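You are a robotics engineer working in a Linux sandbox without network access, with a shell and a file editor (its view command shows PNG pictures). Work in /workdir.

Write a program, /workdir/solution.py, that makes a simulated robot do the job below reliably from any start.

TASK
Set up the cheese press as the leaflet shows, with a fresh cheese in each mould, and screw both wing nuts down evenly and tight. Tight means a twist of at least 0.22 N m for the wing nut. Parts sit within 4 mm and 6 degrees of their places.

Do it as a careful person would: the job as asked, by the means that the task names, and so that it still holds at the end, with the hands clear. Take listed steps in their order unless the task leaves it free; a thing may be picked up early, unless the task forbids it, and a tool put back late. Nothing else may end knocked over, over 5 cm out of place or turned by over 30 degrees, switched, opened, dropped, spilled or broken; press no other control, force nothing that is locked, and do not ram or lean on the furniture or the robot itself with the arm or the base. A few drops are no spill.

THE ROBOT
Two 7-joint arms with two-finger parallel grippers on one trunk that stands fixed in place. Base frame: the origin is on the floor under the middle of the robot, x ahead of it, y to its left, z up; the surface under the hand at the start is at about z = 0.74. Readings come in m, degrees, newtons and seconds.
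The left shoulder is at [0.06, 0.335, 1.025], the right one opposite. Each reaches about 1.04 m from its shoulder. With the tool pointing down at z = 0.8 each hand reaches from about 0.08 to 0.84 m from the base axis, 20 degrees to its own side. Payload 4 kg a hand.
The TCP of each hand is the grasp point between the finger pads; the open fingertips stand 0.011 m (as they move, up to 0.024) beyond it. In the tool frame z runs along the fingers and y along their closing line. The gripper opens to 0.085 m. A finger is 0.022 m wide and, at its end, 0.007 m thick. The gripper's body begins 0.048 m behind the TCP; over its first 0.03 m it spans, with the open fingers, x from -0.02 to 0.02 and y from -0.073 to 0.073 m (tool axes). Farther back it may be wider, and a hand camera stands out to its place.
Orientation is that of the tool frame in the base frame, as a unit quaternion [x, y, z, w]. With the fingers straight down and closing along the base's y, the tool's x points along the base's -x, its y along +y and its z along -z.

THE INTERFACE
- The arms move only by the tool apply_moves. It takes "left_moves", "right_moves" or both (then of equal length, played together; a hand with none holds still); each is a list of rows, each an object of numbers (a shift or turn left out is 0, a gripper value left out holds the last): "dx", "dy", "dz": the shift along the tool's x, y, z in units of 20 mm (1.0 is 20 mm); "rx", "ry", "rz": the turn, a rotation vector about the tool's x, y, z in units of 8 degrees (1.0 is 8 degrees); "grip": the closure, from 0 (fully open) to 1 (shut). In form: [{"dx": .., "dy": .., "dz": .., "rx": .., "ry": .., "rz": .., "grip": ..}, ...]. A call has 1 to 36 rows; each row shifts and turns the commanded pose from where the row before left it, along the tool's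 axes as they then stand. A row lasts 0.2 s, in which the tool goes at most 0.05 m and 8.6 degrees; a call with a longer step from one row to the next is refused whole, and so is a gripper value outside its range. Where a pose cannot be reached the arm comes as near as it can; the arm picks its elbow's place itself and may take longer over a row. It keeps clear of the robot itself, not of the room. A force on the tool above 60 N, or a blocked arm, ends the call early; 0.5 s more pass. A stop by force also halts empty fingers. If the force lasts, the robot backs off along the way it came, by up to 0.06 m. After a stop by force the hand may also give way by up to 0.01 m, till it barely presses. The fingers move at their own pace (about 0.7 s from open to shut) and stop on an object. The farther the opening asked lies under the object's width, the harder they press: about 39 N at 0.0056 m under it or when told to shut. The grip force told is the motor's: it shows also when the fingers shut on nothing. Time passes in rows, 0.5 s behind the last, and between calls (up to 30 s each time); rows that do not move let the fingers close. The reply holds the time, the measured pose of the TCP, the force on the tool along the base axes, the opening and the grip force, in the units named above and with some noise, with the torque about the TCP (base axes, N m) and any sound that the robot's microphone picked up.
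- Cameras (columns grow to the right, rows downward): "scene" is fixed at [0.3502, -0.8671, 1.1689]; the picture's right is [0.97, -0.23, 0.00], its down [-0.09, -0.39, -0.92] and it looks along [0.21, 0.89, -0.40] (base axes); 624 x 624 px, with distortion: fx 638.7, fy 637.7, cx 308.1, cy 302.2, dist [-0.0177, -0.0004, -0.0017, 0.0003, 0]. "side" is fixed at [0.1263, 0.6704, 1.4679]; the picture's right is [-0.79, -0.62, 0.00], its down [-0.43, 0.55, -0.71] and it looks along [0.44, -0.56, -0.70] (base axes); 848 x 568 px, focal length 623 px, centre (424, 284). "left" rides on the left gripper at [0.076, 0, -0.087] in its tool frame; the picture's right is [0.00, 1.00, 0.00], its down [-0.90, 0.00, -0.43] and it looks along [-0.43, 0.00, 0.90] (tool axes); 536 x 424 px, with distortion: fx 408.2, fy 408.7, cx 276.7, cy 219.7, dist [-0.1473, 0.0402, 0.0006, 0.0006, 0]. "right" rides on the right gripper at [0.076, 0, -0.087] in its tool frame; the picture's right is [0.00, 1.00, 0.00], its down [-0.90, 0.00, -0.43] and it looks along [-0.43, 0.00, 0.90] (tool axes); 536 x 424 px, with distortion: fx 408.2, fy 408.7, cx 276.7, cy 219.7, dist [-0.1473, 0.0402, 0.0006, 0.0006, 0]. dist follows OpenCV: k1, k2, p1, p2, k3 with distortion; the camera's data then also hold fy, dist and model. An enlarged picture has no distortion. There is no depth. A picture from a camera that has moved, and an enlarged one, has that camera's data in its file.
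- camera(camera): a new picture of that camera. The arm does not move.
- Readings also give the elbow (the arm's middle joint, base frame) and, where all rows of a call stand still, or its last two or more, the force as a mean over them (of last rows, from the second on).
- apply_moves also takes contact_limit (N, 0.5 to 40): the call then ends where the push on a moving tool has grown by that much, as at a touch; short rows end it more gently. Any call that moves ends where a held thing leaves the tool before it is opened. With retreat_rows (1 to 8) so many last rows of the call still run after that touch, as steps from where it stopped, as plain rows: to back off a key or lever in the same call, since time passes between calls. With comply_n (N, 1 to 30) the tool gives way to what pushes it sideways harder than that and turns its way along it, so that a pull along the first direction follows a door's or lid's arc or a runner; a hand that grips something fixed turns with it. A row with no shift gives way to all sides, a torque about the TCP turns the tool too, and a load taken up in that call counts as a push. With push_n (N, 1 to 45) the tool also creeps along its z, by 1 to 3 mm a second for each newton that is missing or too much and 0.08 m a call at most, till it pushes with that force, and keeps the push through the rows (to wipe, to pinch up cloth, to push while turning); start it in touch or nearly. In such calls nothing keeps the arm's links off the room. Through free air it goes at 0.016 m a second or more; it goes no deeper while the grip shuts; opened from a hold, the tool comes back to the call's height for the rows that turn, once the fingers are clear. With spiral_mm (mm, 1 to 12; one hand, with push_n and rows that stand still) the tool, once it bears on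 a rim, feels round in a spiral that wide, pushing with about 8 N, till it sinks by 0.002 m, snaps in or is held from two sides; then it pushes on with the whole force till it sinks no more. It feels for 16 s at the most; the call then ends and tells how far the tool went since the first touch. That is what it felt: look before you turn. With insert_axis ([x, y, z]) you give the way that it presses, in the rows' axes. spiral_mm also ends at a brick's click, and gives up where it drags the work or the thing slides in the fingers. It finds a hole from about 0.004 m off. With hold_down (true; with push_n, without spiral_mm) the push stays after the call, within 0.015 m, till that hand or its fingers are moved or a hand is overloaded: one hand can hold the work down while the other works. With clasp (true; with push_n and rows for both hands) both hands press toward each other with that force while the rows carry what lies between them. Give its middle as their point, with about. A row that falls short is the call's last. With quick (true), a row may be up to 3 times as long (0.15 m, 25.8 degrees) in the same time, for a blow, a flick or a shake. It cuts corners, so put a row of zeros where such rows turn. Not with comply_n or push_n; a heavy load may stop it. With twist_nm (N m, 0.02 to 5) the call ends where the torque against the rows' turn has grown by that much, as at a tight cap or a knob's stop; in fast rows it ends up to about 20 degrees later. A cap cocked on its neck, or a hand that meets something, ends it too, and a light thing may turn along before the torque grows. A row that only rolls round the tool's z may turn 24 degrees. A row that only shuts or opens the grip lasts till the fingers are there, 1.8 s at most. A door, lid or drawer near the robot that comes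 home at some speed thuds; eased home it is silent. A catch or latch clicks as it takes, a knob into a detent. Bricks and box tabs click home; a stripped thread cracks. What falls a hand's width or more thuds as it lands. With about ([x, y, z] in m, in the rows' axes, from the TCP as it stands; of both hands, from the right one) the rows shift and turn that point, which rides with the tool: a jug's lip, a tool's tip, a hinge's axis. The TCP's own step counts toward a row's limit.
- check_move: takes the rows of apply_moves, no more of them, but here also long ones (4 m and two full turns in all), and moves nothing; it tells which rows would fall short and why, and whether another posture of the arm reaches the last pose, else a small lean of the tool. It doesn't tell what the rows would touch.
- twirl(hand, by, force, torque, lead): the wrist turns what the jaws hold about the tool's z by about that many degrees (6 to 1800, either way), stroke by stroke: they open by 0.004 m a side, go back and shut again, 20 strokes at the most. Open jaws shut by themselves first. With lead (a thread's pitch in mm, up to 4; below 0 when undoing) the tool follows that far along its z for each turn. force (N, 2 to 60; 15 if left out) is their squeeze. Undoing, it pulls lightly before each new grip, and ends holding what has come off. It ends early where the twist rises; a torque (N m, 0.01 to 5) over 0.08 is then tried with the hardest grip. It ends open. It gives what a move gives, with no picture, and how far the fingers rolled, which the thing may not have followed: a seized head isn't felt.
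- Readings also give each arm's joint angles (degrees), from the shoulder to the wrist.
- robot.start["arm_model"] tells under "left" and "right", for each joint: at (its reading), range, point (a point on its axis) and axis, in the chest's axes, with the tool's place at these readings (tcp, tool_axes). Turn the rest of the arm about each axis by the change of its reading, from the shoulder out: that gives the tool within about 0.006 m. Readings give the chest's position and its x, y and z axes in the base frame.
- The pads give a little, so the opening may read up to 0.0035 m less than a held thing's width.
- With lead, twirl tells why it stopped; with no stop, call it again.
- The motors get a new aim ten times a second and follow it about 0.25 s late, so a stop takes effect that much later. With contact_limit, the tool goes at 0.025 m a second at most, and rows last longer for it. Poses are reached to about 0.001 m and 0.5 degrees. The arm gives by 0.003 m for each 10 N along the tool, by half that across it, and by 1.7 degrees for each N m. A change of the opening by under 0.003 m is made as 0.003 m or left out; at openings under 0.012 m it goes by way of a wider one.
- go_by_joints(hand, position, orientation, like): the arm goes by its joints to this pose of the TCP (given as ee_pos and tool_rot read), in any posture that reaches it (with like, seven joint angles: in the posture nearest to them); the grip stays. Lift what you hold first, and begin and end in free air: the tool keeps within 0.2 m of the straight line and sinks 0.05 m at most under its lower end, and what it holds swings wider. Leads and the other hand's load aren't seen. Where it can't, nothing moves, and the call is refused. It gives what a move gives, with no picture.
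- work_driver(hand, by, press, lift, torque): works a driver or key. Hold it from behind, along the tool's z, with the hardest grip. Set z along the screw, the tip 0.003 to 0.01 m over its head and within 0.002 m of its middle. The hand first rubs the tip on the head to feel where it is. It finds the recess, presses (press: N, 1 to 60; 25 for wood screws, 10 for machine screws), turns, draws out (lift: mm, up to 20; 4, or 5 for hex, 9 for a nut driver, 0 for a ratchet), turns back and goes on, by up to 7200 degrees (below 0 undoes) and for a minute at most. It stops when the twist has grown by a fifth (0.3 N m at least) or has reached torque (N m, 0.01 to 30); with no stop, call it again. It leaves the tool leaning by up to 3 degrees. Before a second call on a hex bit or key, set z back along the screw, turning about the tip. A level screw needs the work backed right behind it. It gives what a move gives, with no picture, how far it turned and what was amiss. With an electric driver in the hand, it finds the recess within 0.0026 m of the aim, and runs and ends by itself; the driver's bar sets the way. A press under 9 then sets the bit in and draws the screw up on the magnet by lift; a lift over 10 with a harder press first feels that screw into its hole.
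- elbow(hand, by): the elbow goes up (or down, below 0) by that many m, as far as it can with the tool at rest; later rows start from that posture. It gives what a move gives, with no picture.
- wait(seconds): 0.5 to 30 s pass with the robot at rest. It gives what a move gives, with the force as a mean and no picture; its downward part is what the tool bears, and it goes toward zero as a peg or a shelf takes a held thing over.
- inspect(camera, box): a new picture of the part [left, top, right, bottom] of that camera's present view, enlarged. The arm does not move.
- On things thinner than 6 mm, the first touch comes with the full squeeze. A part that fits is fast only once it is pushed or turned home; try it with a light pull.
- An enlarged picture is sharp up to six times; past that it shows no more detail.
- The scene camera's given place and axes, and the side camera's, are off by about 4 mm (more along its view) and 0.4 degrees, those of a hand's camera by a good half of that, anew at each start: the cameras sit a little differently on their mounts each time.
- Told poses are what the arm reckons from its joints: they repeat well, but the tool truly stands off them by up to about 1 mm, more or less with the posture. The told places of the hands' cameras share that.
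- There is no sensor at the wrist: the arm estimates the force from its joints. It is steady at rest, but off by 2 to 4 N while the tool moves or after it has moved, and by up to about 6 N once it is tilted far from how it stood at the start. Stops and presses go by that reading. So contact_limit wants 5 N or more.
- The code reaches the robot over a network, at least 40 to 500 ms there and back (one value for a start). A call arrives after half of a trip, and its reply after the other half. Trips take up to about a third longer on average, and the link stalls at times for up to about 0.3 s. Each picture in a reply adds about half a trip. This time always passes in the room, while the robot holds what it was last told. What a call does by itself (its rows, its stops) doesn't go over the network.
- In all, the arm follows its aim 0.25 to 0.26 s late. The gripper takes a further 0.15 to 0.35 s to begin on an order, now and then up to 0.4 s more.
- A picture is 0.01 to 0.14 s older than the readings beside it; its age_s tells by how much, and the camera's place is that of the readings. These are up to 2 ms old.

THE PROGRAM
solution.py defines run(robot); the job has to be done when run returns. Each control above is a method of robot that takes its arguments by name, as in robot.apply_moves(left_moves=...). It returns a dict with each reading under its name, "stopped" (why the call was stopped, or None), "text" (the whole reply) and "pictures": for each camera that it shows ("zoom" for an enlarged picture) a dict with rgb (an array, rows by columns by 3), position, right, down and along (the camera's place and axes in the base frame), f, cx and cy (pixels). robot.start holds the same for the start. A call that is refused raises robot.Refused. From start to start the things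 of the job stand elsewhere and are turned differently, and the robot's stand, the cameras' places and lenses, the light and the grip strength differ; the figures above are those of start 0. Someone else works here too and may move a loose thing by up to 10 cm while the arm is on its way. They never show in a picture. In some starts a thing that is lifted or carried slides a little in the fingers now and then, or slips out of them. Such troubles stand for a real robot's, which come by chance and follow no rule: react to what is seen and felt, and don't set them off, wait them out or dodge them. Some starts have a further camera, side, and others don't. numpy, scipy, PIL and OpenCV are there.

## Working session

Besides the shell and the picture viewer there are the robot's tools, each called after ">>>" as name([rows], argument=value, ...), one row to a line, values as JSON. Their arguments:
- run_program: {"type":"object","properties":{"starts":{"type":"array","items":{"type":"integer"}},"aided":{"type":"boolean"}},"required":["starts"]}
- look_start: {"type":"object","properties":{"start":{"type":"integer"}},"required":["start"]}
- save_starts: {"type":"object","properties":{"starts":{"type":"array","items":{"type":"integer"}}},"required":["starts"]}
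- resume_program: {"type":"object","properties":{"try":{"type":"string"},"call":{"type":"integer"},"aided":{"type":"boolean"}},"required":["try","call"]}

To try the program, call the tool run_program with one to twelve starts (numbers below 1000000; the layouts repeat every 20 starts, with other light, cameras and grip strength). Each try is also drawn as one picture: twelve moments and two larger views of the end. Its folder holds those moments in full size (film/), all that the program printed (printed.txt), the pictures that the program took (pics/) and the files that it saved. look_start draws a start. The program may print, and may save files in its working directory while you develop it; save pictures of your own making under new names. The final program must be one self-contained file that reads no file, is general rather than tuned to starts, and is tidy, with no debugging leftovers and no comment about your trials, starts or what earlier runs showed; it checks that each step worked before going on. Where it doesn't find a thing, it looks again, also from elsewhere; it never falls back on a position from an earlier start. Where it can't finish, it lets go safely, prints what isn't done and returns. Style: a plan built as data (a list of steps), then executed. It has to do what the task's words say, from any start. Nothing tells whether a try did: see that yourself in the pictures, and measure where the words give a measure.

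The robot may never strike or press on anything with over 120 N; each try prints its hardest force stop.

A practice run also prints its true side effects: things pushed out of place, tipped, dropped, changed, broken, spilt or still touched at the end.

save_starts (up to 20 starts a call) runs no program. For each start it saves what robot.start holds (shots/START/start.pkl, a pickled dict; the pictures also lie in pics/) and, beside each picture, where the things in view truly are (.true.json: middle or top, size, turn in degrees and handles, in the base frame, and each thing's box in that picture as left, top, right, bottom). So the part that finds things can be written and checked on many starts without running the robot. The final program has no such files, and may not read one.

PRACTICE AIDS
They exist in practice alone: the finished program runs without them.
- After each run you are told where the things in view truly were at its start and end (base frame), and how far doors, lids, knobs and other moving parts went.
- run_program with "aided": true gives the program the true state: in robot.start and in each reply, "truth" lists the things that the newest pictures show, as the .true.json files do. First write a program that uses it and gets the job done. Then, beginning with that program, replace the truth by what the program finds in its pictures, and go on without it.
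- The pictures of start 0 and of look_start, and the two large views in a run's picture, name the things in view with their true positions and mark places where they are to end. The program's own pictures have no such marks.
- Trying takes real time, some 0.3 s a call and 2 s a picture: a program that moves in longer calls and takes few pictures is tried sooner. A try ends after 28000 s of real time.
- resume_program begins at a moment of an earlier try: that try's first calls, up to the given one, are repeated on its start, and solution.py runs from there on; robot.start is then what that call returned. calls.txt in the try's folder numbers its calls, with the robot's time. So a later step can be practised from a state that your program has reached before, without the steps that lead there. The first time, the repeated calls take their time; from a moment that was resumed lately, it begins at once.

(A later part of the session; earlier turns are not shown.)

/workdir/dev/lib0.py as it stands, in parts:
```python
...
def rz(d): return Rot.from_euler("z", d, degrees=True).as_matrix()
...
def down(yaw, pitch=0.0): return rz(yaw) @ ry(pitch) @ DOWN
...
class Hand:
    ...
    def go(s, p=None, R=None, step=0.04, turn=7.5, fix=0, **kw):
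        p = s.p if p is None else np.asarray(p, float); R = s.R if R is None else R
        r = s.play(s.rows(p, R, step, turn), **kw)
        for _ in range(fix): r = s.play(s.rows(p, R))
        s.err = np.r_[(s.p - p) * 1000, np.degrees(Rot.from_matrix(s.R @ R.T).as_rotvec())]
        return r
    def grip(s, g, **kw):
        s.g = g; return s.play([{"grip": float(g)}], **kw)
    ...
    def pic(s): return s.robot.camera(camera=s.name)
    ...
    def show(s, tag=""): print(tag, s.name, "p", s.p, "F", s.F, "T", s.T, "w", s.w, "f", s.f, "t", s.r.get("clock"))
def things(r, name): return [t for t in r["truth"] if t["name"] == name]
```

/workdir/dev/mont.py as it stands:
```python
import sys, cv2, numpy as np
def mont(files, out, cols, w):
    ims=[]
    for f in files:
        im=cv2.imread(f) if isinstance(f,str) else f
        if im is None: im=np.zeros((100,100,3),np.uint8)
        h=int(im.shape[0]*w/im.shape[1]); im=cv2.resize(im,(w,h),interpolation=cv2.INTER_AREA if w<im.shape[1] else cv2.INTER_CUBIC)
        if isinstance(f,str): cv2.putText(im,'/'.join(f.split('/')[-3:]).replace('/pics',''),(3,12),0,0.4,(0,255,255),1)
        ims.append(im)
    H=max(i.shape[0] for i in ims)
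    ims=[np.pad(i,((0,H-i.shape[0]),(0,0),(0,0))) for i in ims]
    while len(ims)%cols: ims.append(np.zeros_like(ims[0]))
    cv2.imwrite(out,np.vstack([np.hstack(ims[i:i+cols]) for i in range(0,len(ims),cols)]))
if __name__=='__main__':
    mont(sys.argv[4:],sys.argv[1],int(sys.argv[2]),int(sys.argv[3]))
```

>>> run_program(starts=[0], aided=true)

```text
start 0: the program ran to its end; ended at 122 s after 92 calls; force stops 0; side effects: none; picture: runs/004_start0/film.png
truly, at the start (base frame, m): cheese press base middle [0.609, 0.029, 0.819], turned -89.0 degrees; whey pan middle [0.471, 0.118, 0.75], turned -93.0 degrees; draining board middle [0.448, -0.094, 0.758], turned -96.0 degrees; cheese mould middle [0.457, 0.278, 0.765], turned -74.0 degrees; fresh cheese middle [0.504, 0.411, 0.762], turned -9.0 degrees; follower middle [0.749, 0.202, 0.755], turned -89.0 degrees; pusher block middle [0.7, -0.249, 0.755], turned 70.0 degrees; washer middle [0.609, -0.221, 0.759], turned -87.0 degrees; cheese mould middle [0.598, 0.394, 0.765], turned -21.0 degrees; fresh cheese middle [0.583, 0.232, 0.762], turned -120.0 degrees; follower middle [0.429, 0.428, 0.755], turned 78.0 degrees; pusher block middle [0.534, -0.27, 0.755], turned -80.0 degrees; washer middle [0.611, -0.271, 0.759], turned -87.0 degrees; crossbar middle [0.751, -0.016, 0.75], turned 90.0 degrees; wing nut middle [0.715, -0.353, 0.749], turned 65.0 degrees; wing nut middle [0.536, -0.405, 0.749], turned 165.0 degrees
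truly, at the end (base frame, m): cheese press base middle [0.609, 0.029, 0.819], turned -89.0 degrees; whey pan middle [0.471, 0.118, 0.75], turned -93.0 degrees; draining board middle [0.448, -0.094, 0.758], turned -96.0 degrees; cheese mould middle [0.457, 0.278, 0.765], turned -74.0 degrees; fresh cheese middle [0.504, 0.411, 0.762], turned -9.0 degrees; follower middle [0.749, 0.202, 0.755], turned -89.0 degrees; pusher block middle [0.7, -0.249, 0.755], turned 70.0 degrees; washer middle [0.609, -0.221, 0.759], turned -87.0 degrees; cheese mould middle [0.598, 0.394, 0.765], turned -21.0 degrees; fresh cheese middle [0.583, 0.232, 0.762], turned -120.0 degrees; follower middle [0.429, 0.428, 0.755], turned 78.0 degrees; pusher block middle [0.534, -0.27, 0.755], turned -80.0 degrees; washer middle [0.611, -0.271, 0.759], turned -87.0 degrees; crossbar middle [0.751, -0.016, 0.75], turned 90.0 degrees; wing nut middle [0.715, -0.353, 0.749], turned 65.0 degrees; wing nut middle [0.536, -0.405, 0.749], turned 165.0 degrees
nut [-0.87   -0.4     0.2129  0.1118  0.1542 -0.0253] [ 0.5664 -0.4054  0.838 ]
nut obl [ 0.81    1.3     0.265   0.2058 -0.0359  0.1526] [ 0.4954 -0.4037  0.8338]
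nut obl2 [ 0.2     0.9799  0.3958  0.2501  0.0616 -0.0967] [ 0.5362 -0.3554  0.83  ]
pusher [-0.77   -1.3    -0.6871 -0.4111  0.266  -0.2594] [ 0.5645 -0.2713  0.8431]
pusher [-1.0153  0.5     1.0775  0.015   0.1816 -0.1136] [ 0.4991 -0.2695  0.8439]
washer [ 0.43   -0.1     1.0129 -0.3607  0.0425 -0.0359] [ 0.6417 -0.2461  0.8488]
washer [-0.3217  1.2     0.3631  0.1093  0.0869  0.0345] [ 0.5478 -0.2448  0.8303]
board [ 0.198  -0.1    -0.3948 -0.0253  0.0425 -0.1118] [ 0.4795 -0.0941  0.8964]
board [ 0.287   0.5     0.0623 -0.1989  0.2903 -0.1615] [ 0.3611 -0.0935  0.8705]
base [-67.1788 -29.8     -5.9133  -0.0254 -12.4018  -0.112 ] [ 0.5732 -0.0008  1.0129]
base [ 0.5206  0.8    -0.6047  0.1118  0.1785  0.0248] [0.4452 0.0298 0.9945]
rodtop [-1.0217  0.     -0.5369  0.0404  0.0869  0.253 ] [ 0.5461 -0.086   0.9554]
bar [-2.5    -1.8     2.09    0.1146 -0.6875 -0.2292] [ 0.6654 -0.0178  0.9992]
pan [-0.002  -0.3    -0.8948 -0.31    0.266   0.1876] [0.5023 0.1177 0.8879]
pan [-0.213  -0.6     0.1623 -0.2238  0.0419 -0.0496] [0.3836 0.1174 0.8626]
mould [ 0.7172  0.9    -0.0902  0.4113  0.0425  0.2595] [0.489  0.2789 0.8737]
mould [-0.4531  0.3    -0.3376  0.1367  0.2903 -0.0871] [0.3925 0.2783 0.858 ]
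cheese [ 0.2172  0.3    -0.3902  0.1371  0.1542  0.0865] [0.5355 0.4113 0.8704]
cheese [-0.0531 -0.2     0.5624 -0.1615 -0.07    0.199 ] [0.4399 0.4108 0.8559]
follower [-0.2828 -1.4    -0.6902  0.0253  0.0425  0.1118] [0.46   0.4266 0.8631]
follower [ 1.9469  0.1    10.2624 -0.5218  0.7625  0.2363] [0.3669 0.4281 0.8586]
```

```bash
cd /workdir; ls runs/004_start0 runs/004_start0/pics | grep -v json | tr '\n' ' '; cat > dev/g1.py <<'EOF'
import pickle, numpy as np, cv2, sys
sys.path.insert(0,'/workdir/dev')
from mont import mont
log=pickle.load(open('/workdir/runs/004_start0/log.pkl','rb'))
ims=[np.ascontiguousarray(p['rgb'][:,:,::-1]) for t,p in log]
for i,(im,(t,p)) in enumerate(zip(ims,log)): cv2.putText(im,f'{i} {t}',(3,14),0,0.5,(0,255,255),1)
mont(ims[:9],'/workdir/dev/m1.png',3,536); mont(ims[9:18],'/workdir/dev/m2.png',3,536); mont(ims[18:],'/workdir/dev/m3.png',3,536)
EOF
python3 dev/g1.py
```

```text
runs/004_start0: calls.txt film film.png log.pkl pics printed.txt solution.py  runs/004_start0/pics: 000_left.png 000_right.png 000_scene.png 000_side.png 003_zoom.png 008_zoom.png 013_zoom.png 018_zoom.png 023_zoom.png 028_zoom.png 033_zoom.png 038_zoom.png 043_zoom.png 048_zoom.png 051_zoom.png 055_zoom.png 059_zoom.png 064_zoom.png 069_zoom.png 074_zoom.png 079_zoom.png 084_zoom.png 089_zoom.png 094_zoom.png 099_zoom.png 102_left.png 104_left.png 106_left.png 109_left.png 111_left.png 
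```

View /workdir/dev/m1.png

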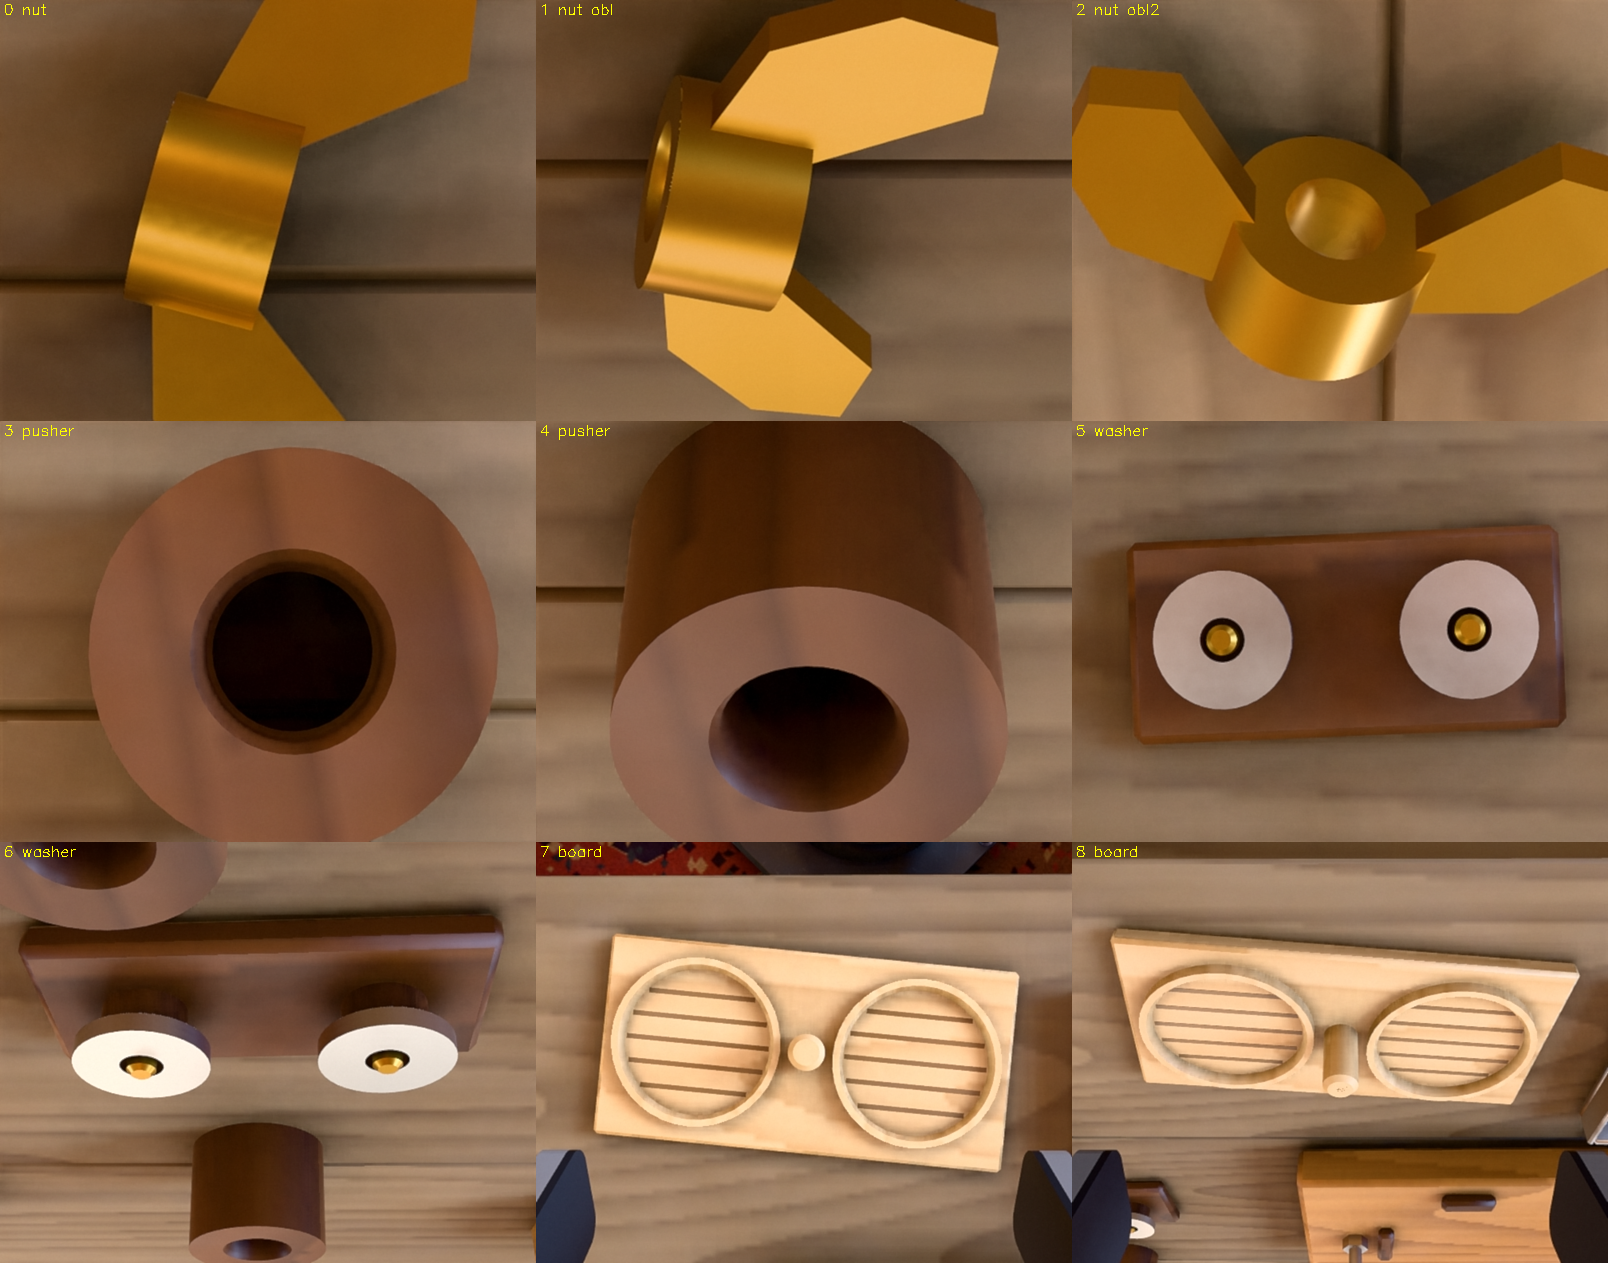

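View /workdir/dev/m2.png

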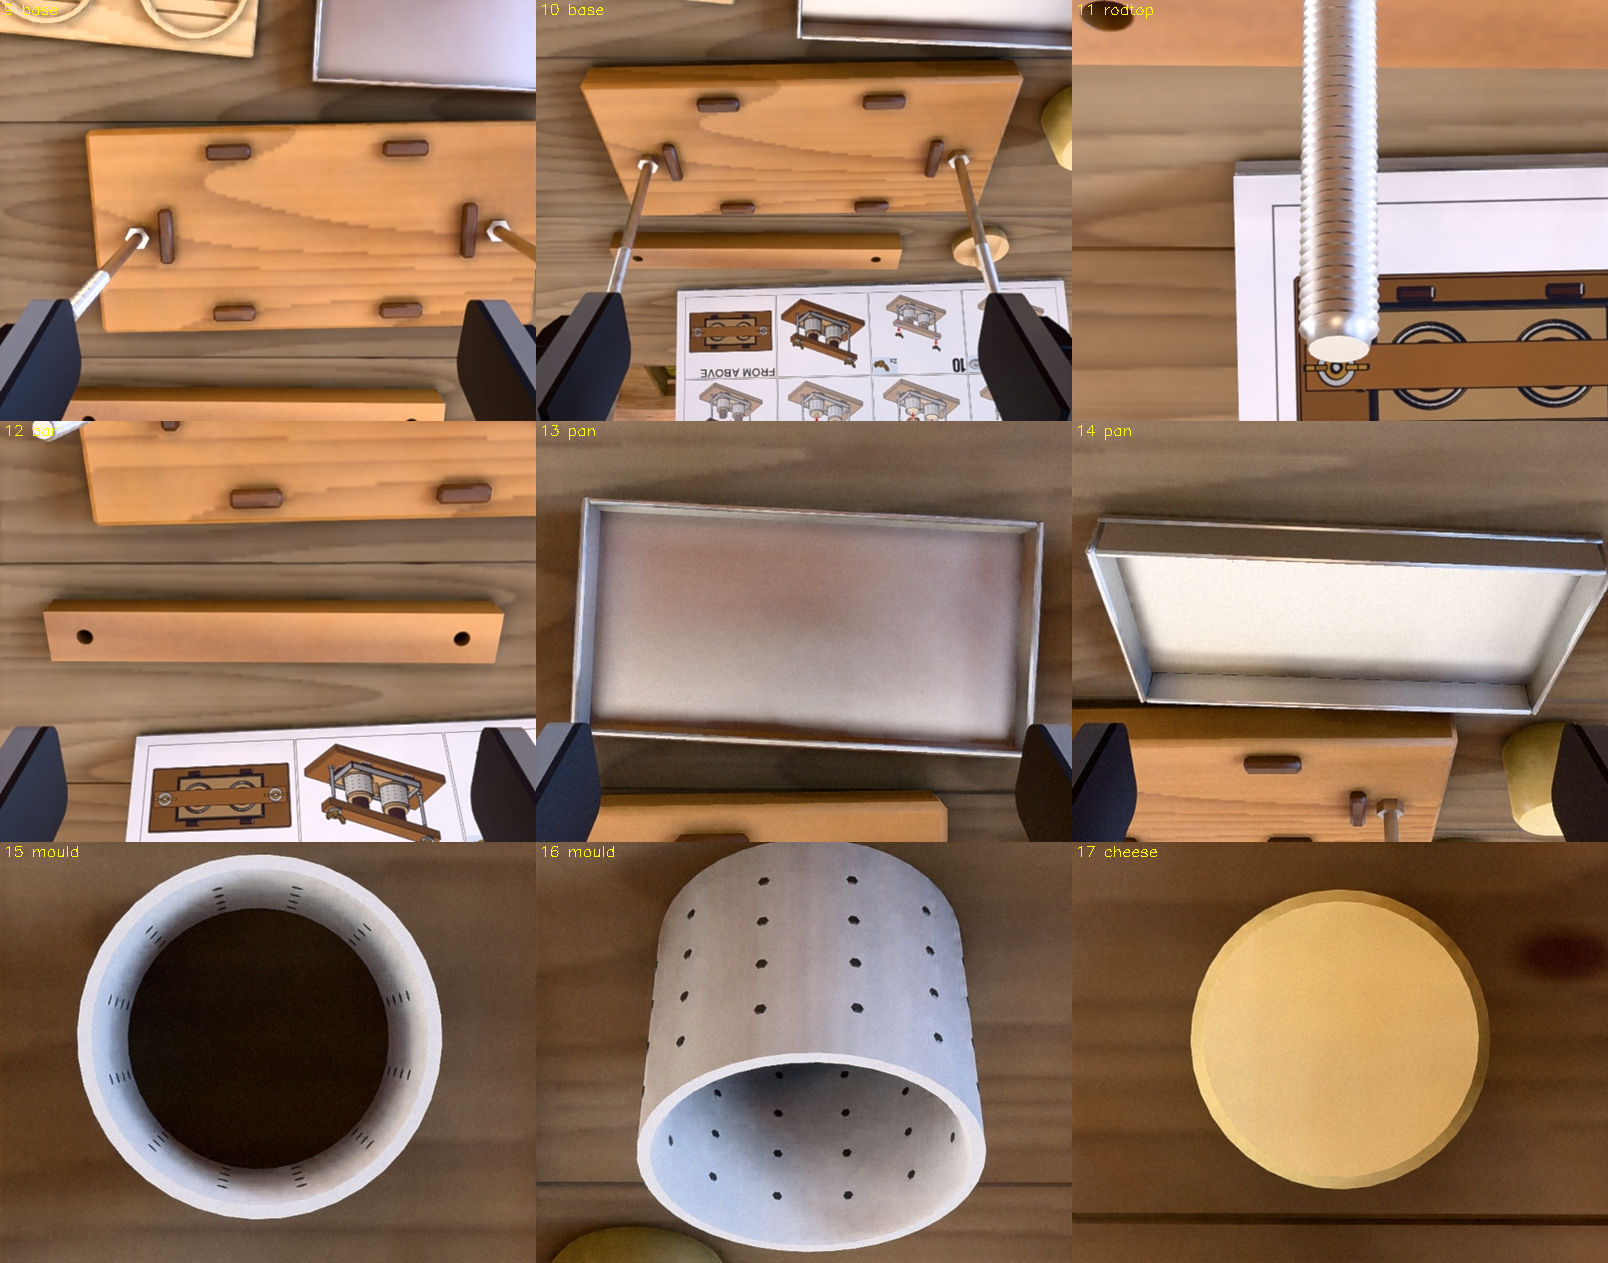

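View /workdir/dev/m3.png

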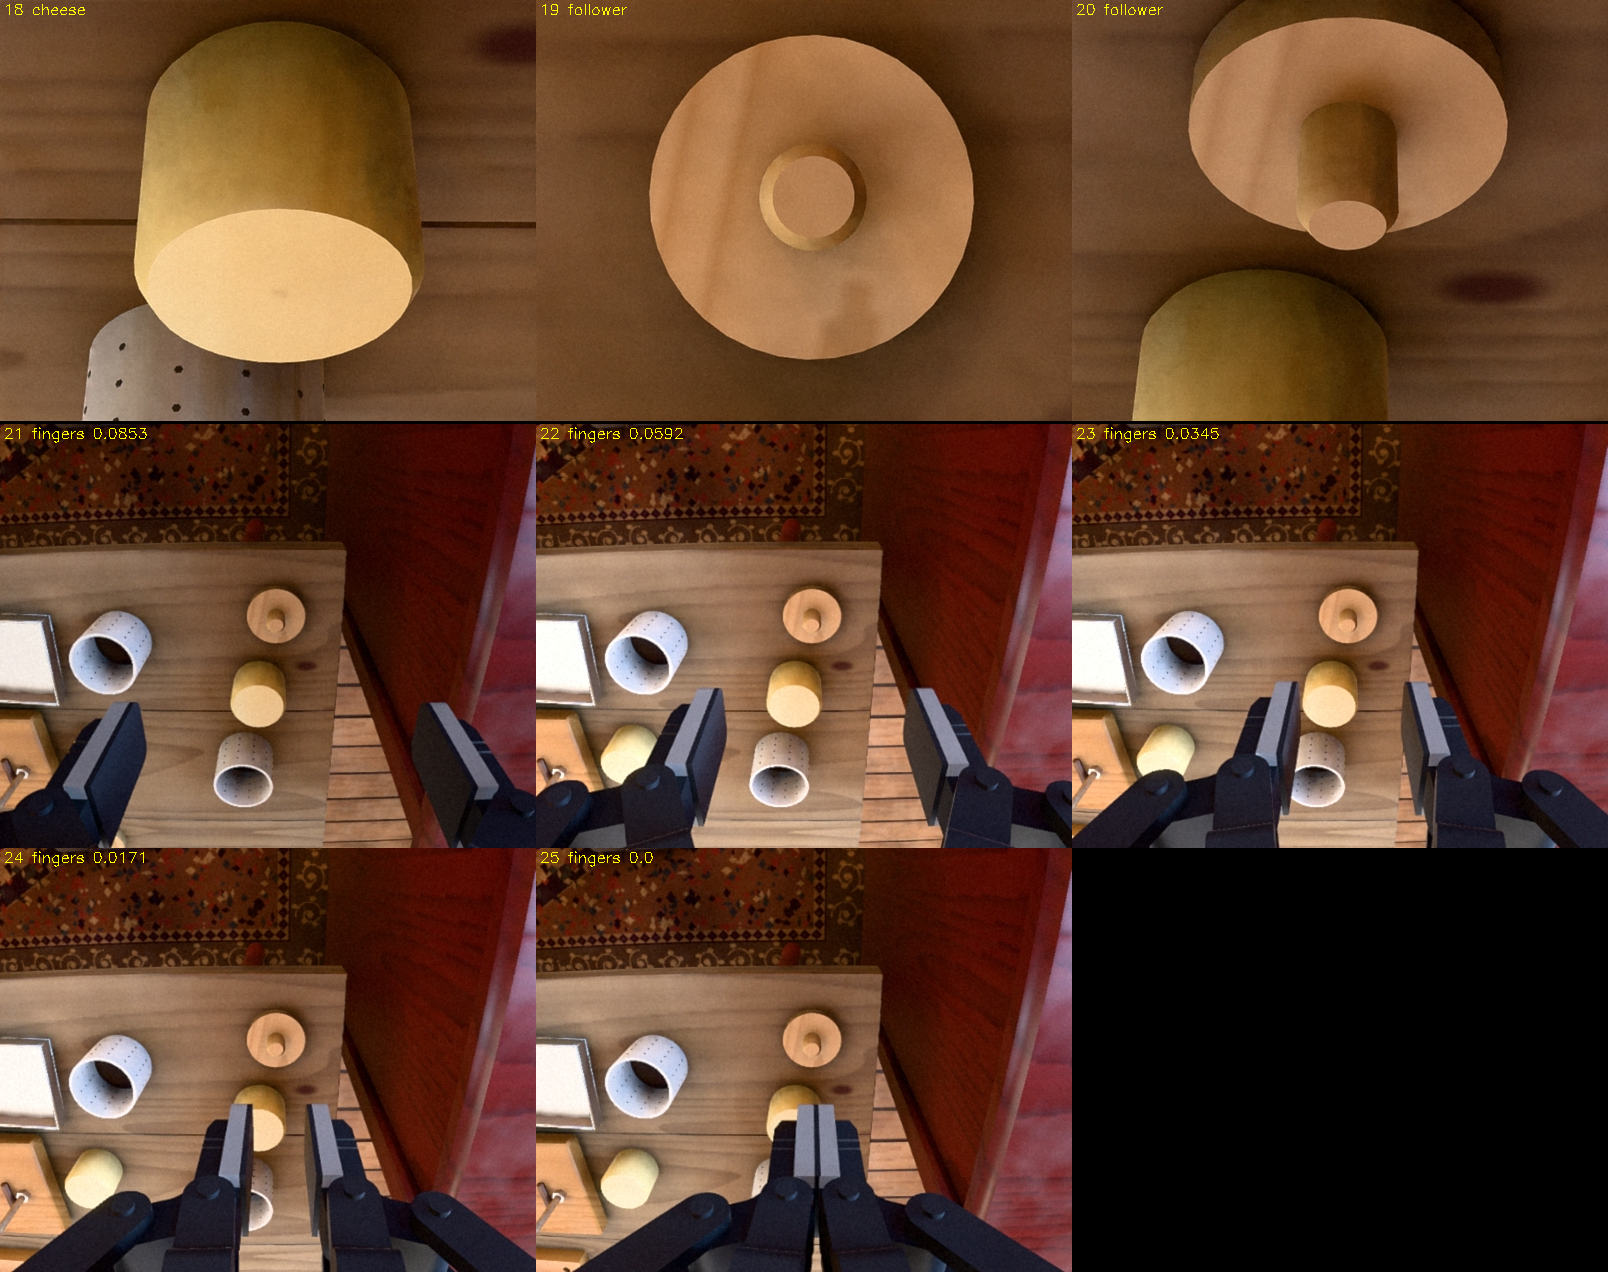

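```bash
cd /workdir; cat > dev/g2.py <<'EOF'
import pickle, numpy as np, cv2, sys
sys.path.insert(0,'/workdir/dev')
from mont import mont
log=pickle.load(open('/workdir/runs/004_start0/log.pkl','rb'))
def rect(p,c,yaw,half,res,grid):
    a=np.radians(yaw); u=np.array([np.cos(a),np.sin(a),0]); v=np.array([-np.sin(a),np.cos(a),0])
    xs=np.arange(-half[0],half[0],res); ys=np.arange(-half[1],half[1],res)
    P=np.array(c)+xs[None,:,None]*u-ys[:,None,None]*v-p['position']
    z=P@p['along']; U=p['f']*(P@p['right'])/z+p['cx']; V=p['f']*(P@p['down'])/z+p['cy']
    im=cv2.remap(p['rgb'][:,:,::-1],U.astype('f4'),V.astype('f4'),cv2.INTER_LINEAR)
    ov=im.copy()
    for x in np.arange(-int(half[0]/grid),int(half[0]/grid)+1)*grid:
        k=int(round((x+half[0])/res)); cv2.line(ov,(k,0),(k,9999),(0,255,0) if abs(x)<1e-6 else (255,0,0),1)
    for y in np.arange(-int(half[1]/grid),int(half[1]/grid)+1)*grid:
        k=int(round((y+half[1])/res)); cv2.line(ov,(0,k),(9999,k),(0,255,0) if abs(y)<1e-6 else (255,0,0),1)
    return cv2.addWeighted(im,0.7,ov,0.3,0)
a=rect(log[1][1],(0.536,-0.405,0.751),165,(0.03,0.02),0.0001,0.005)
b=rect(log[2][1],(0.536,-0.405,0.751),165,(0.03,0.02),0.0001,0.005)
c=rect(log[9][1],(0.609,0.029,0.765),91,(0.15,0.075),0.00025,0.01)
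d=rect(log[7][1],(0.448,-0.094,0.752),84,(0.1,0.05),1/6000,0.01)
cv2.imwrite('/workdir/dev/m1.png',np.vstack([np.hstack([a,b])[:,:1200],c[:,:1200],d[:,:1200]]))
EOF
python3 dev/g2.py
```

```text
(no output)
```

View /workdir/dev/m1.png

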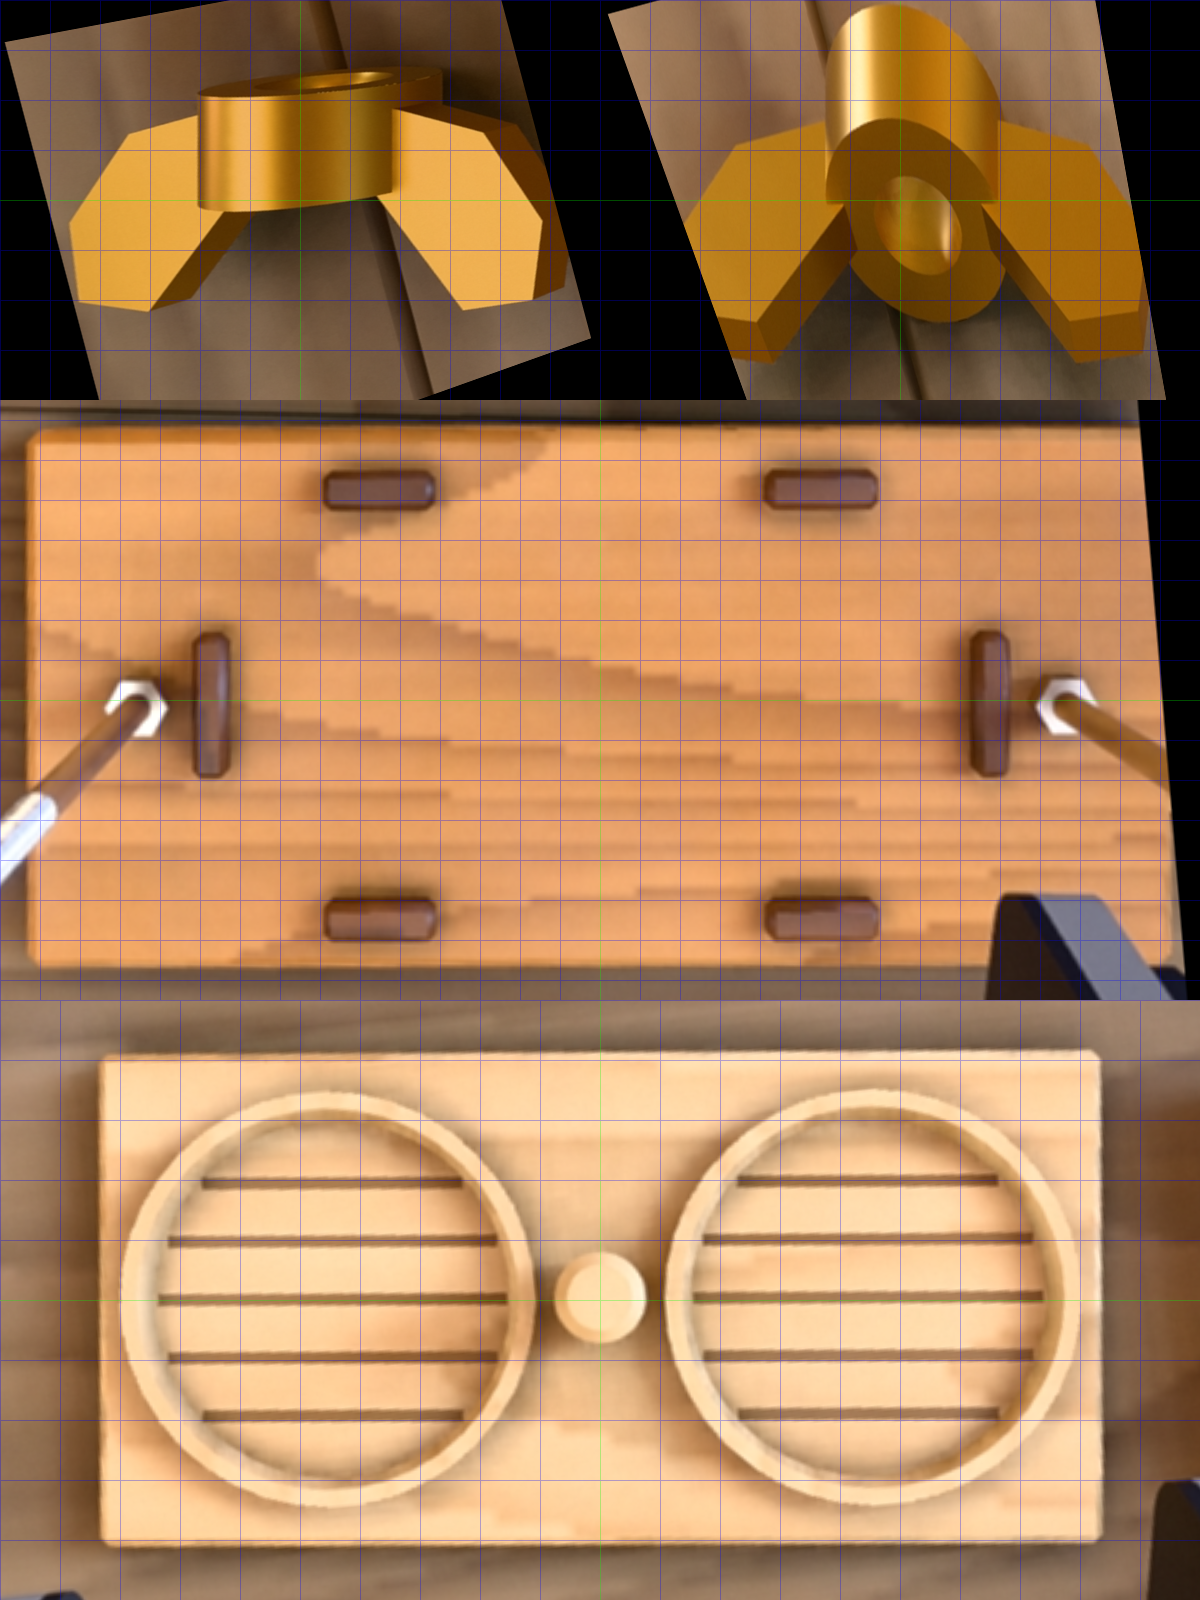

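```bash
cd /workdir
cat >> dev/lib0.py <<'EOF'
def ext(w): return 0.024 - 0.057 + np.sqrt(0.057**2 - max(w/2 - 0.0063, 0)**2)
def G(w): return float(np.clip(1 - w / 0.0853, 0, 1))
def near(r, name, p): return min(things(r, name), key=lambda t: np.linalg.norm(np.array(t["centre"])[:2] - np.asarray(p)[:2]))
def fine(h, p, R, tol=0.4, n=5):
    for _ in range(n):
        h.go(p, R)
        if np.linalg.norm(h.err[:2]) < tol and abs(h.err[2]) < 0.8 and np.linalg.norm(h.err[3:]) < 0.45: break
def travel(h, p, R, z=0.97):
    if h.p[2] < z - 0.01: h.go(np.r_[h.p[:2], z])
    h.go(np.r_[p[:2], z], R); h.go(p, R)
def fold(a): return (a + 90) % 180 - 90
EOF
cat > dev/e3.py <<'EOF'
def run(robot):
    L, H = Hand(robot, "left"), Hand(robot, "right")
    s = robot.start
    B = things(s, "cheese press base")[0]; b = np.array(B["centre"])[:2]; by = fold(B["yaw"] - 90)
    U = rz(by)[:2, 1]; V = rz(by)[:2, 0]
    def tell(h, name, p, tag):
        t = near(h.r, name, p); d = np.array(t["centre"])[:2] - b
        print("   ", tag, name, "uv", np.array([d @ U, d @ V]) * 1000, "z", t["foot_top_z"], "yaw", t["yaw"], "tilt", t["tilt"])
    def pick(h, name, xy, tip, yaw, w, op, g=1.0):
        z = tip + ext(w); R = down(yaw)
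        h.grip(G(op)); travel(h, np.r_[xy, z + 0.05], R); h.pic(); fine(h, np.r_[xy, z + 0.045], R); h.go(np.r_[xy, z], R, step=0.01); fine(h, np.r_[xy, z], R)
        if g is not None: h.grip(g)
        else:
            for ww in (0.0515, 0.0505, 0.0495, 0.0485, 0.0475, 0.0465):
                h.grip(G(0.058)); h.grip(G(ww)); print("   cheese", ww, h.w, h.f)
                if h.f > 2.0: break
        h.show("gripped " + name); z0 = h.p[2]
        h.go(h.p + [0, 0, 0.04], step=0.01); h.pic(); h.show("lifted"); print("   ", near(h.r, name, xy))
        return z0
    def place(h, name, xy, z, yaw, op, drop=False, hover=0.03):
        R = down(yaw)
        travel(h, np.r_[xy, z + hover], R, 0.99); fine(h, np.r_[xy, z + hover], R); h.pic(); tell(h, name, xy, "hover"); F0 = h.F
        r = h.go(np.r_[xy, z - (0 if drop else 0.006)], R, step=0.004, contact_limit=6); print("   placed dz", (h.p[2] - z) * 1000, "dF", h.F - F0, "xy", h.err[:2]); tell(h, name, xy, "down")
        h.grip(G(op)); h.go(np.r_[h.p[:2], 0.97], R); h.pic(); tell(h, name, xy, "END")
    H.go([0.42, -0.35, 1.05], down(0))
    t = things(s, "whey pan")[0]; y = fold(t["yaw"] - 90); off = np.array([-0.046, 0.02, 0])
    z0 = pick(L, "whey pan", np.array(t["centre"][:2]) + (rz(y) @ off)[:2], 0.746, y + 90, 0.002, 0.025)
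    place(L, "whey pan", b + (rz(by) @ off)[:2], z0 + 0.02, by + 90, 0.02)
    L.go([0.42, 0.35, 1.0], down(45))
    t = things(s, "draining board")[0]; y = fold(t["yaw"] - 90)
    z0 = pick(H, "draining board", t["centre"][:2], 0.757, y, 0.014, 0.035)
    place(H, "draining board", b, z0 + 0.022, by, 0.035)
    H.go([0.42, -0.35, 1.0], down(0))
    for t, k in zip(things(s, "cheese mould"), (-1, 1)):
        z0 = pick(L, "cheese mould", t["centre"][:2], 0.765, 45, 0.06, 0.085)
        place(L, "cheese mould", b + k * 0.046 * U, z0 + 0.03, by + 45, 0.07)
    for t, k in zip(things(s, "fresh cheese"), (-1, 1)):
        z0 = pick(L, "fresh cheese", t["centre"][:2], 0.770, 45, 0.051, 0.075, None)
        m = near(L.r, "cheese mould", b + k * 0.046 * U)
        place(L, "fresh cheese", np.array(m["centre"][:2]), m["foot_top_z"][1] + 0.002 + ext(0.051), by + 45, 0.062, True, 0.04)
    for t, k in zip(things(s, "follower"), (-1, 1)):
        z0 = pick(L, "follower", t["centre"][:2], 0.755, 45, 0.016, 0.035)
        m = near(L.r, "cheese mould", b + k * 0.046 * U); c = near(L.r, "fresh cheese", b + k * 0.046 * U)
        place(L, "follower", np.array(m["centre"][:2]), z0 + c["foot_top_z"][1] - 0.74, by + 45, 0.028)
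    L.go([0.42, 0.35, 1.0], down(45))
    for t, k in zip(things(s, "pusher block"), (1, -1)):
        z0 = pick(H, "pusher block", t["centre"][:2], 0.750, -45, 0.038, 0.06)
        m = near(H.r, "follower", b + k * 0.046 * U)
        place(H, "pusher block", np.array(m["centre"][:2]), z0 + m["foot_top_z"][0] + 0.011 - 0.74, by - 45, 0.05, hover=0.04)
    t = things(s, "crossbar")[0]; y = fold(t["yaw"] - 90); off = np.array([0, 0.05, 0])
    z0 = pick(H, "crossbar", np.array(t["centre"][:2]) + (rz(y) @ off)[:2], 0.743, y - 90, 0.034, 0.055)
    m = near(H.r, "pusher block", b)
    place(H, "crossbar", b + (rz(by) @ off)[:2], z0 + m["foot_top_z"][1] - 0.74, by - 90, 0.05, hover=0.052)
    for t, k in zip(things(s, "washer"), (1, -1)):
        z0 = pick(H, "washer", t["centre"][:2], 0.7555, -90, 0.028, 0.045)
        m = near(H.r, "crossbar", b)
        place(H, "washer", b + k * 0.115 * U, z0 + m["foot_top_z"][1] - 0.757 + 0.002, by - 90, 0.04, True)
    H.go([0.42, -0.35, 1.0], down(0))
EOF
cat dev/lib0.py dev/e3.py > solution.py
```

```text
(no output)
```

>>> run_program(starts=[0], aided=true)

```text
start 0: the program ran to its end; ended at 409 s after 351 calls; force stops 0; side effects: none; picture: runs/005_start0/film.png
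truly, at the start (base frame, m): cheese press base middle [0.609, 0.029, 0.819], turned -89.0 degrees; whey pan middle [0.471, 0.118, 0.75], turned -93.0 degrees; draining board middle [0.448, -0.094, 0.758], turned -96.0 degrees; cheese mould middle [0.457, 0.278, 0.765], turned -74.0 degrees; fresh cheese middle [0.504, 0.411, 0.762], turned -9.0 degrees; follower middle [0.749, 0.202, 0.755], turned -89.0 degrees; pusher block middle [0.7, -0.249, 0.755], turned 70.0 degrees; washer middle [0.609, -0.221, 0.759], turned -87.0 degrees; cheese mould middle [0.598, 0.394, 0.765], turned -21.0 degrees; fresh cheese middle [0.583, 0.232, 0.762], turned -120.0 degrees; follower middle [0.429, 0.428, 0.755], turned 78.0 degrees; pusher block middle [0.534, -0.27, 0.755], turned -80.0 degrees; washer middle [0.611, -0.271, 0.759], turned -87.0 degrees; crossbar middle [0.751, -0.016, 0.75], turned 90.0 degrees; wing nut middle [0.715, -0.353, 0.749], turned 65.0 degrees; wing nut middle [0.536, -0.405, 0.749], turned 165.0 degrees
truly, at the end (base frame, m): cheese press base middle [0.608, 0.047, 0.819], turned -89.0 degrees; whey pan middle [0.608, 0.046, 0.776], turned -90.0 degrees; draining board middle [0.609, 0.046, 0.788], turned -89.0 degrees; cheese mould middle [0.609, 0.001, 0.803], turned -70.0 degrees; fresh cheese middle [0.61, 0.001, 0.8], turned -10.0 degrees; follower middle [0.609, 0.002, 0.837], turned -88.0 degrees; pusher block middle [0.699, -0.249, 0.755], turned 60.0 degrees; washer middle [0.606, 0.146, 0.779], turned -69.0 degrees; cheese mould middle [0.608, 0.091, 0.803], turned -22.0 degrees; fresh cheese middle [0.607, 0.09, 0.8], turned -119.0 degrees; follower middle [0.608, 0.092, 0.837], turned 80.0 degrees; pusher block middle [0.608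, 0.002, 0.849], turned -79.0 degrees; washer middle [0.608, -0.089, 0.771], turned -93.0 degrees; crossbar middle [0.751, -0.016, 0.75], turned 90.0 degrees; wing nut middle [0.715, -0.353, 0.749], turned 65.0 degrees; wing nut middle [0.536, -0.405, 0.749], turned 165.0 degrees
placed dz 0.9000000000000119 dF [-1.8  1.7  0.9] xy [-0.7  0. ]
    down pusher block uv [-46.0104   0.197 ] z [0.834, 0.864] yaw -79.0 tilt 0
    END pusher block uv [-46.0104   0.197 ] z [0.834, 0.864] yaw -79.0 tilt 0
gripped crossbar right p [0.7141 0.0182 0.8309] F [-1.1  0.3 -1.6] T [ 0.   -0.16 -0.03] w 0.0 f 31.4 t 330.4
lifted right p [0.7126 0.0174 0.8551] F [-0.4  0.6 -3.5] T [ 0.07 -0.01 -0.02] w 0.0 f 31.3 t 331.7
    {'name': 'crossbar', 'centre': [0.751, -0.016, 0.75], 'size': [0.276, 0.034, 0.02], 'yaw': 90.0, 'tilt': 0, 'foot_top_z': [0.74, 0.76]}
    hover crossbar uv [-47.4714 141.193 ] z [0.74, 0.76] yaw 90.0 tilt 0
   placed dz -5.900000000000127 dF [1.6 0.7 3.7] xy [0.1726 0.2076]
    down crossbar uv [-47.4714 141.193 ] z [0.74, 0.76] yaw 90.0 tilt 0
    END crossbar uv [-47.4714 141.193 ] z [0.74, 0.76] yaw 90.0 tilt 0
gripped washer right p [ 0.609  -0.2212  0.7797] F [1.4 2.1 1.7] T [-0.21  0.26 -0.08] w 0.0281 f 39.2 t 358.6
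lifted right p [ 0.6088 -0.2212  0.82  ] F [-0.3  0.3 -1.6] T [ 0.    0.07 -0.04] w 0.0281 f 38.4 t 360.2
    {'name': 'washer', 'centre': [0.609, -0.221, 0.799], 'size': [0.028, 0.028, 0.004], 'yaw': -87.0, 'tilt': 0, 'foot_top_z': [0.797, 0.801]}
    hover washer uv [113.0177  -0.0276] z [0.787, 0.804] yaw -80.0 tilt 25
STOP stopped in row 3 (right hand): the force on the tool changed by as much as was asked; the commanded pose now lies on the row's line, as far along as the tool got
   placed dz 26.900000000000148 dF [ 0.3 -0.2  3.5] xy [-0.193  -0.4825]
    down washer uv [113.0177  -0.0276] z [0.783, 0.8] yaw -80.0 tilt 23
    END washer uv [116.0347  -0.9751] z [0.767, 0.795] yaw -71.0 tilt 48
gripped washer right p [ 0.6108 -0.2703  0.779 ] F [ 1.2 -0.2  0.1] T [ 0.07  0.18 -0.07] w 0.0281 f 38.5 t 391.0
lifted right p [ 0.6109 -0.2709  0.8191] F [-0.4  0.5 -0.4] T [ 0.06  0.   -0.08] w 0.0281 f 38.8 t 392.5
    {'name': 'washer', 'centre': [0.611, -0.272, 0.8], 'size': [0.028, 0.028, 0.004], 'yaw': -87.0, 'tilt': 0, 'foot_top_z': [0.797, 0.802]}
    hover washer uv [-116.0347    0.9751] z [0.792, 0.796] yaw -86.0 tilt 1
STOP stopped in row 6 (right hand): the force on the tool changed by as much as was asked; the commanded pose now lies on the row's line, as far along as the tool got
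   placed dz 15.999999999999904 dF [-2.4  0.6  1.6] xy [0.093  0.4825]
    down washer uv [-115.0174   -0.0073] z [0.779, 0.783] yaw -86.0 tilt 1
    END washer uv [-117.9646   -3.0592] z [0.765, 0.777] yaw -93.0 tilt 16
```

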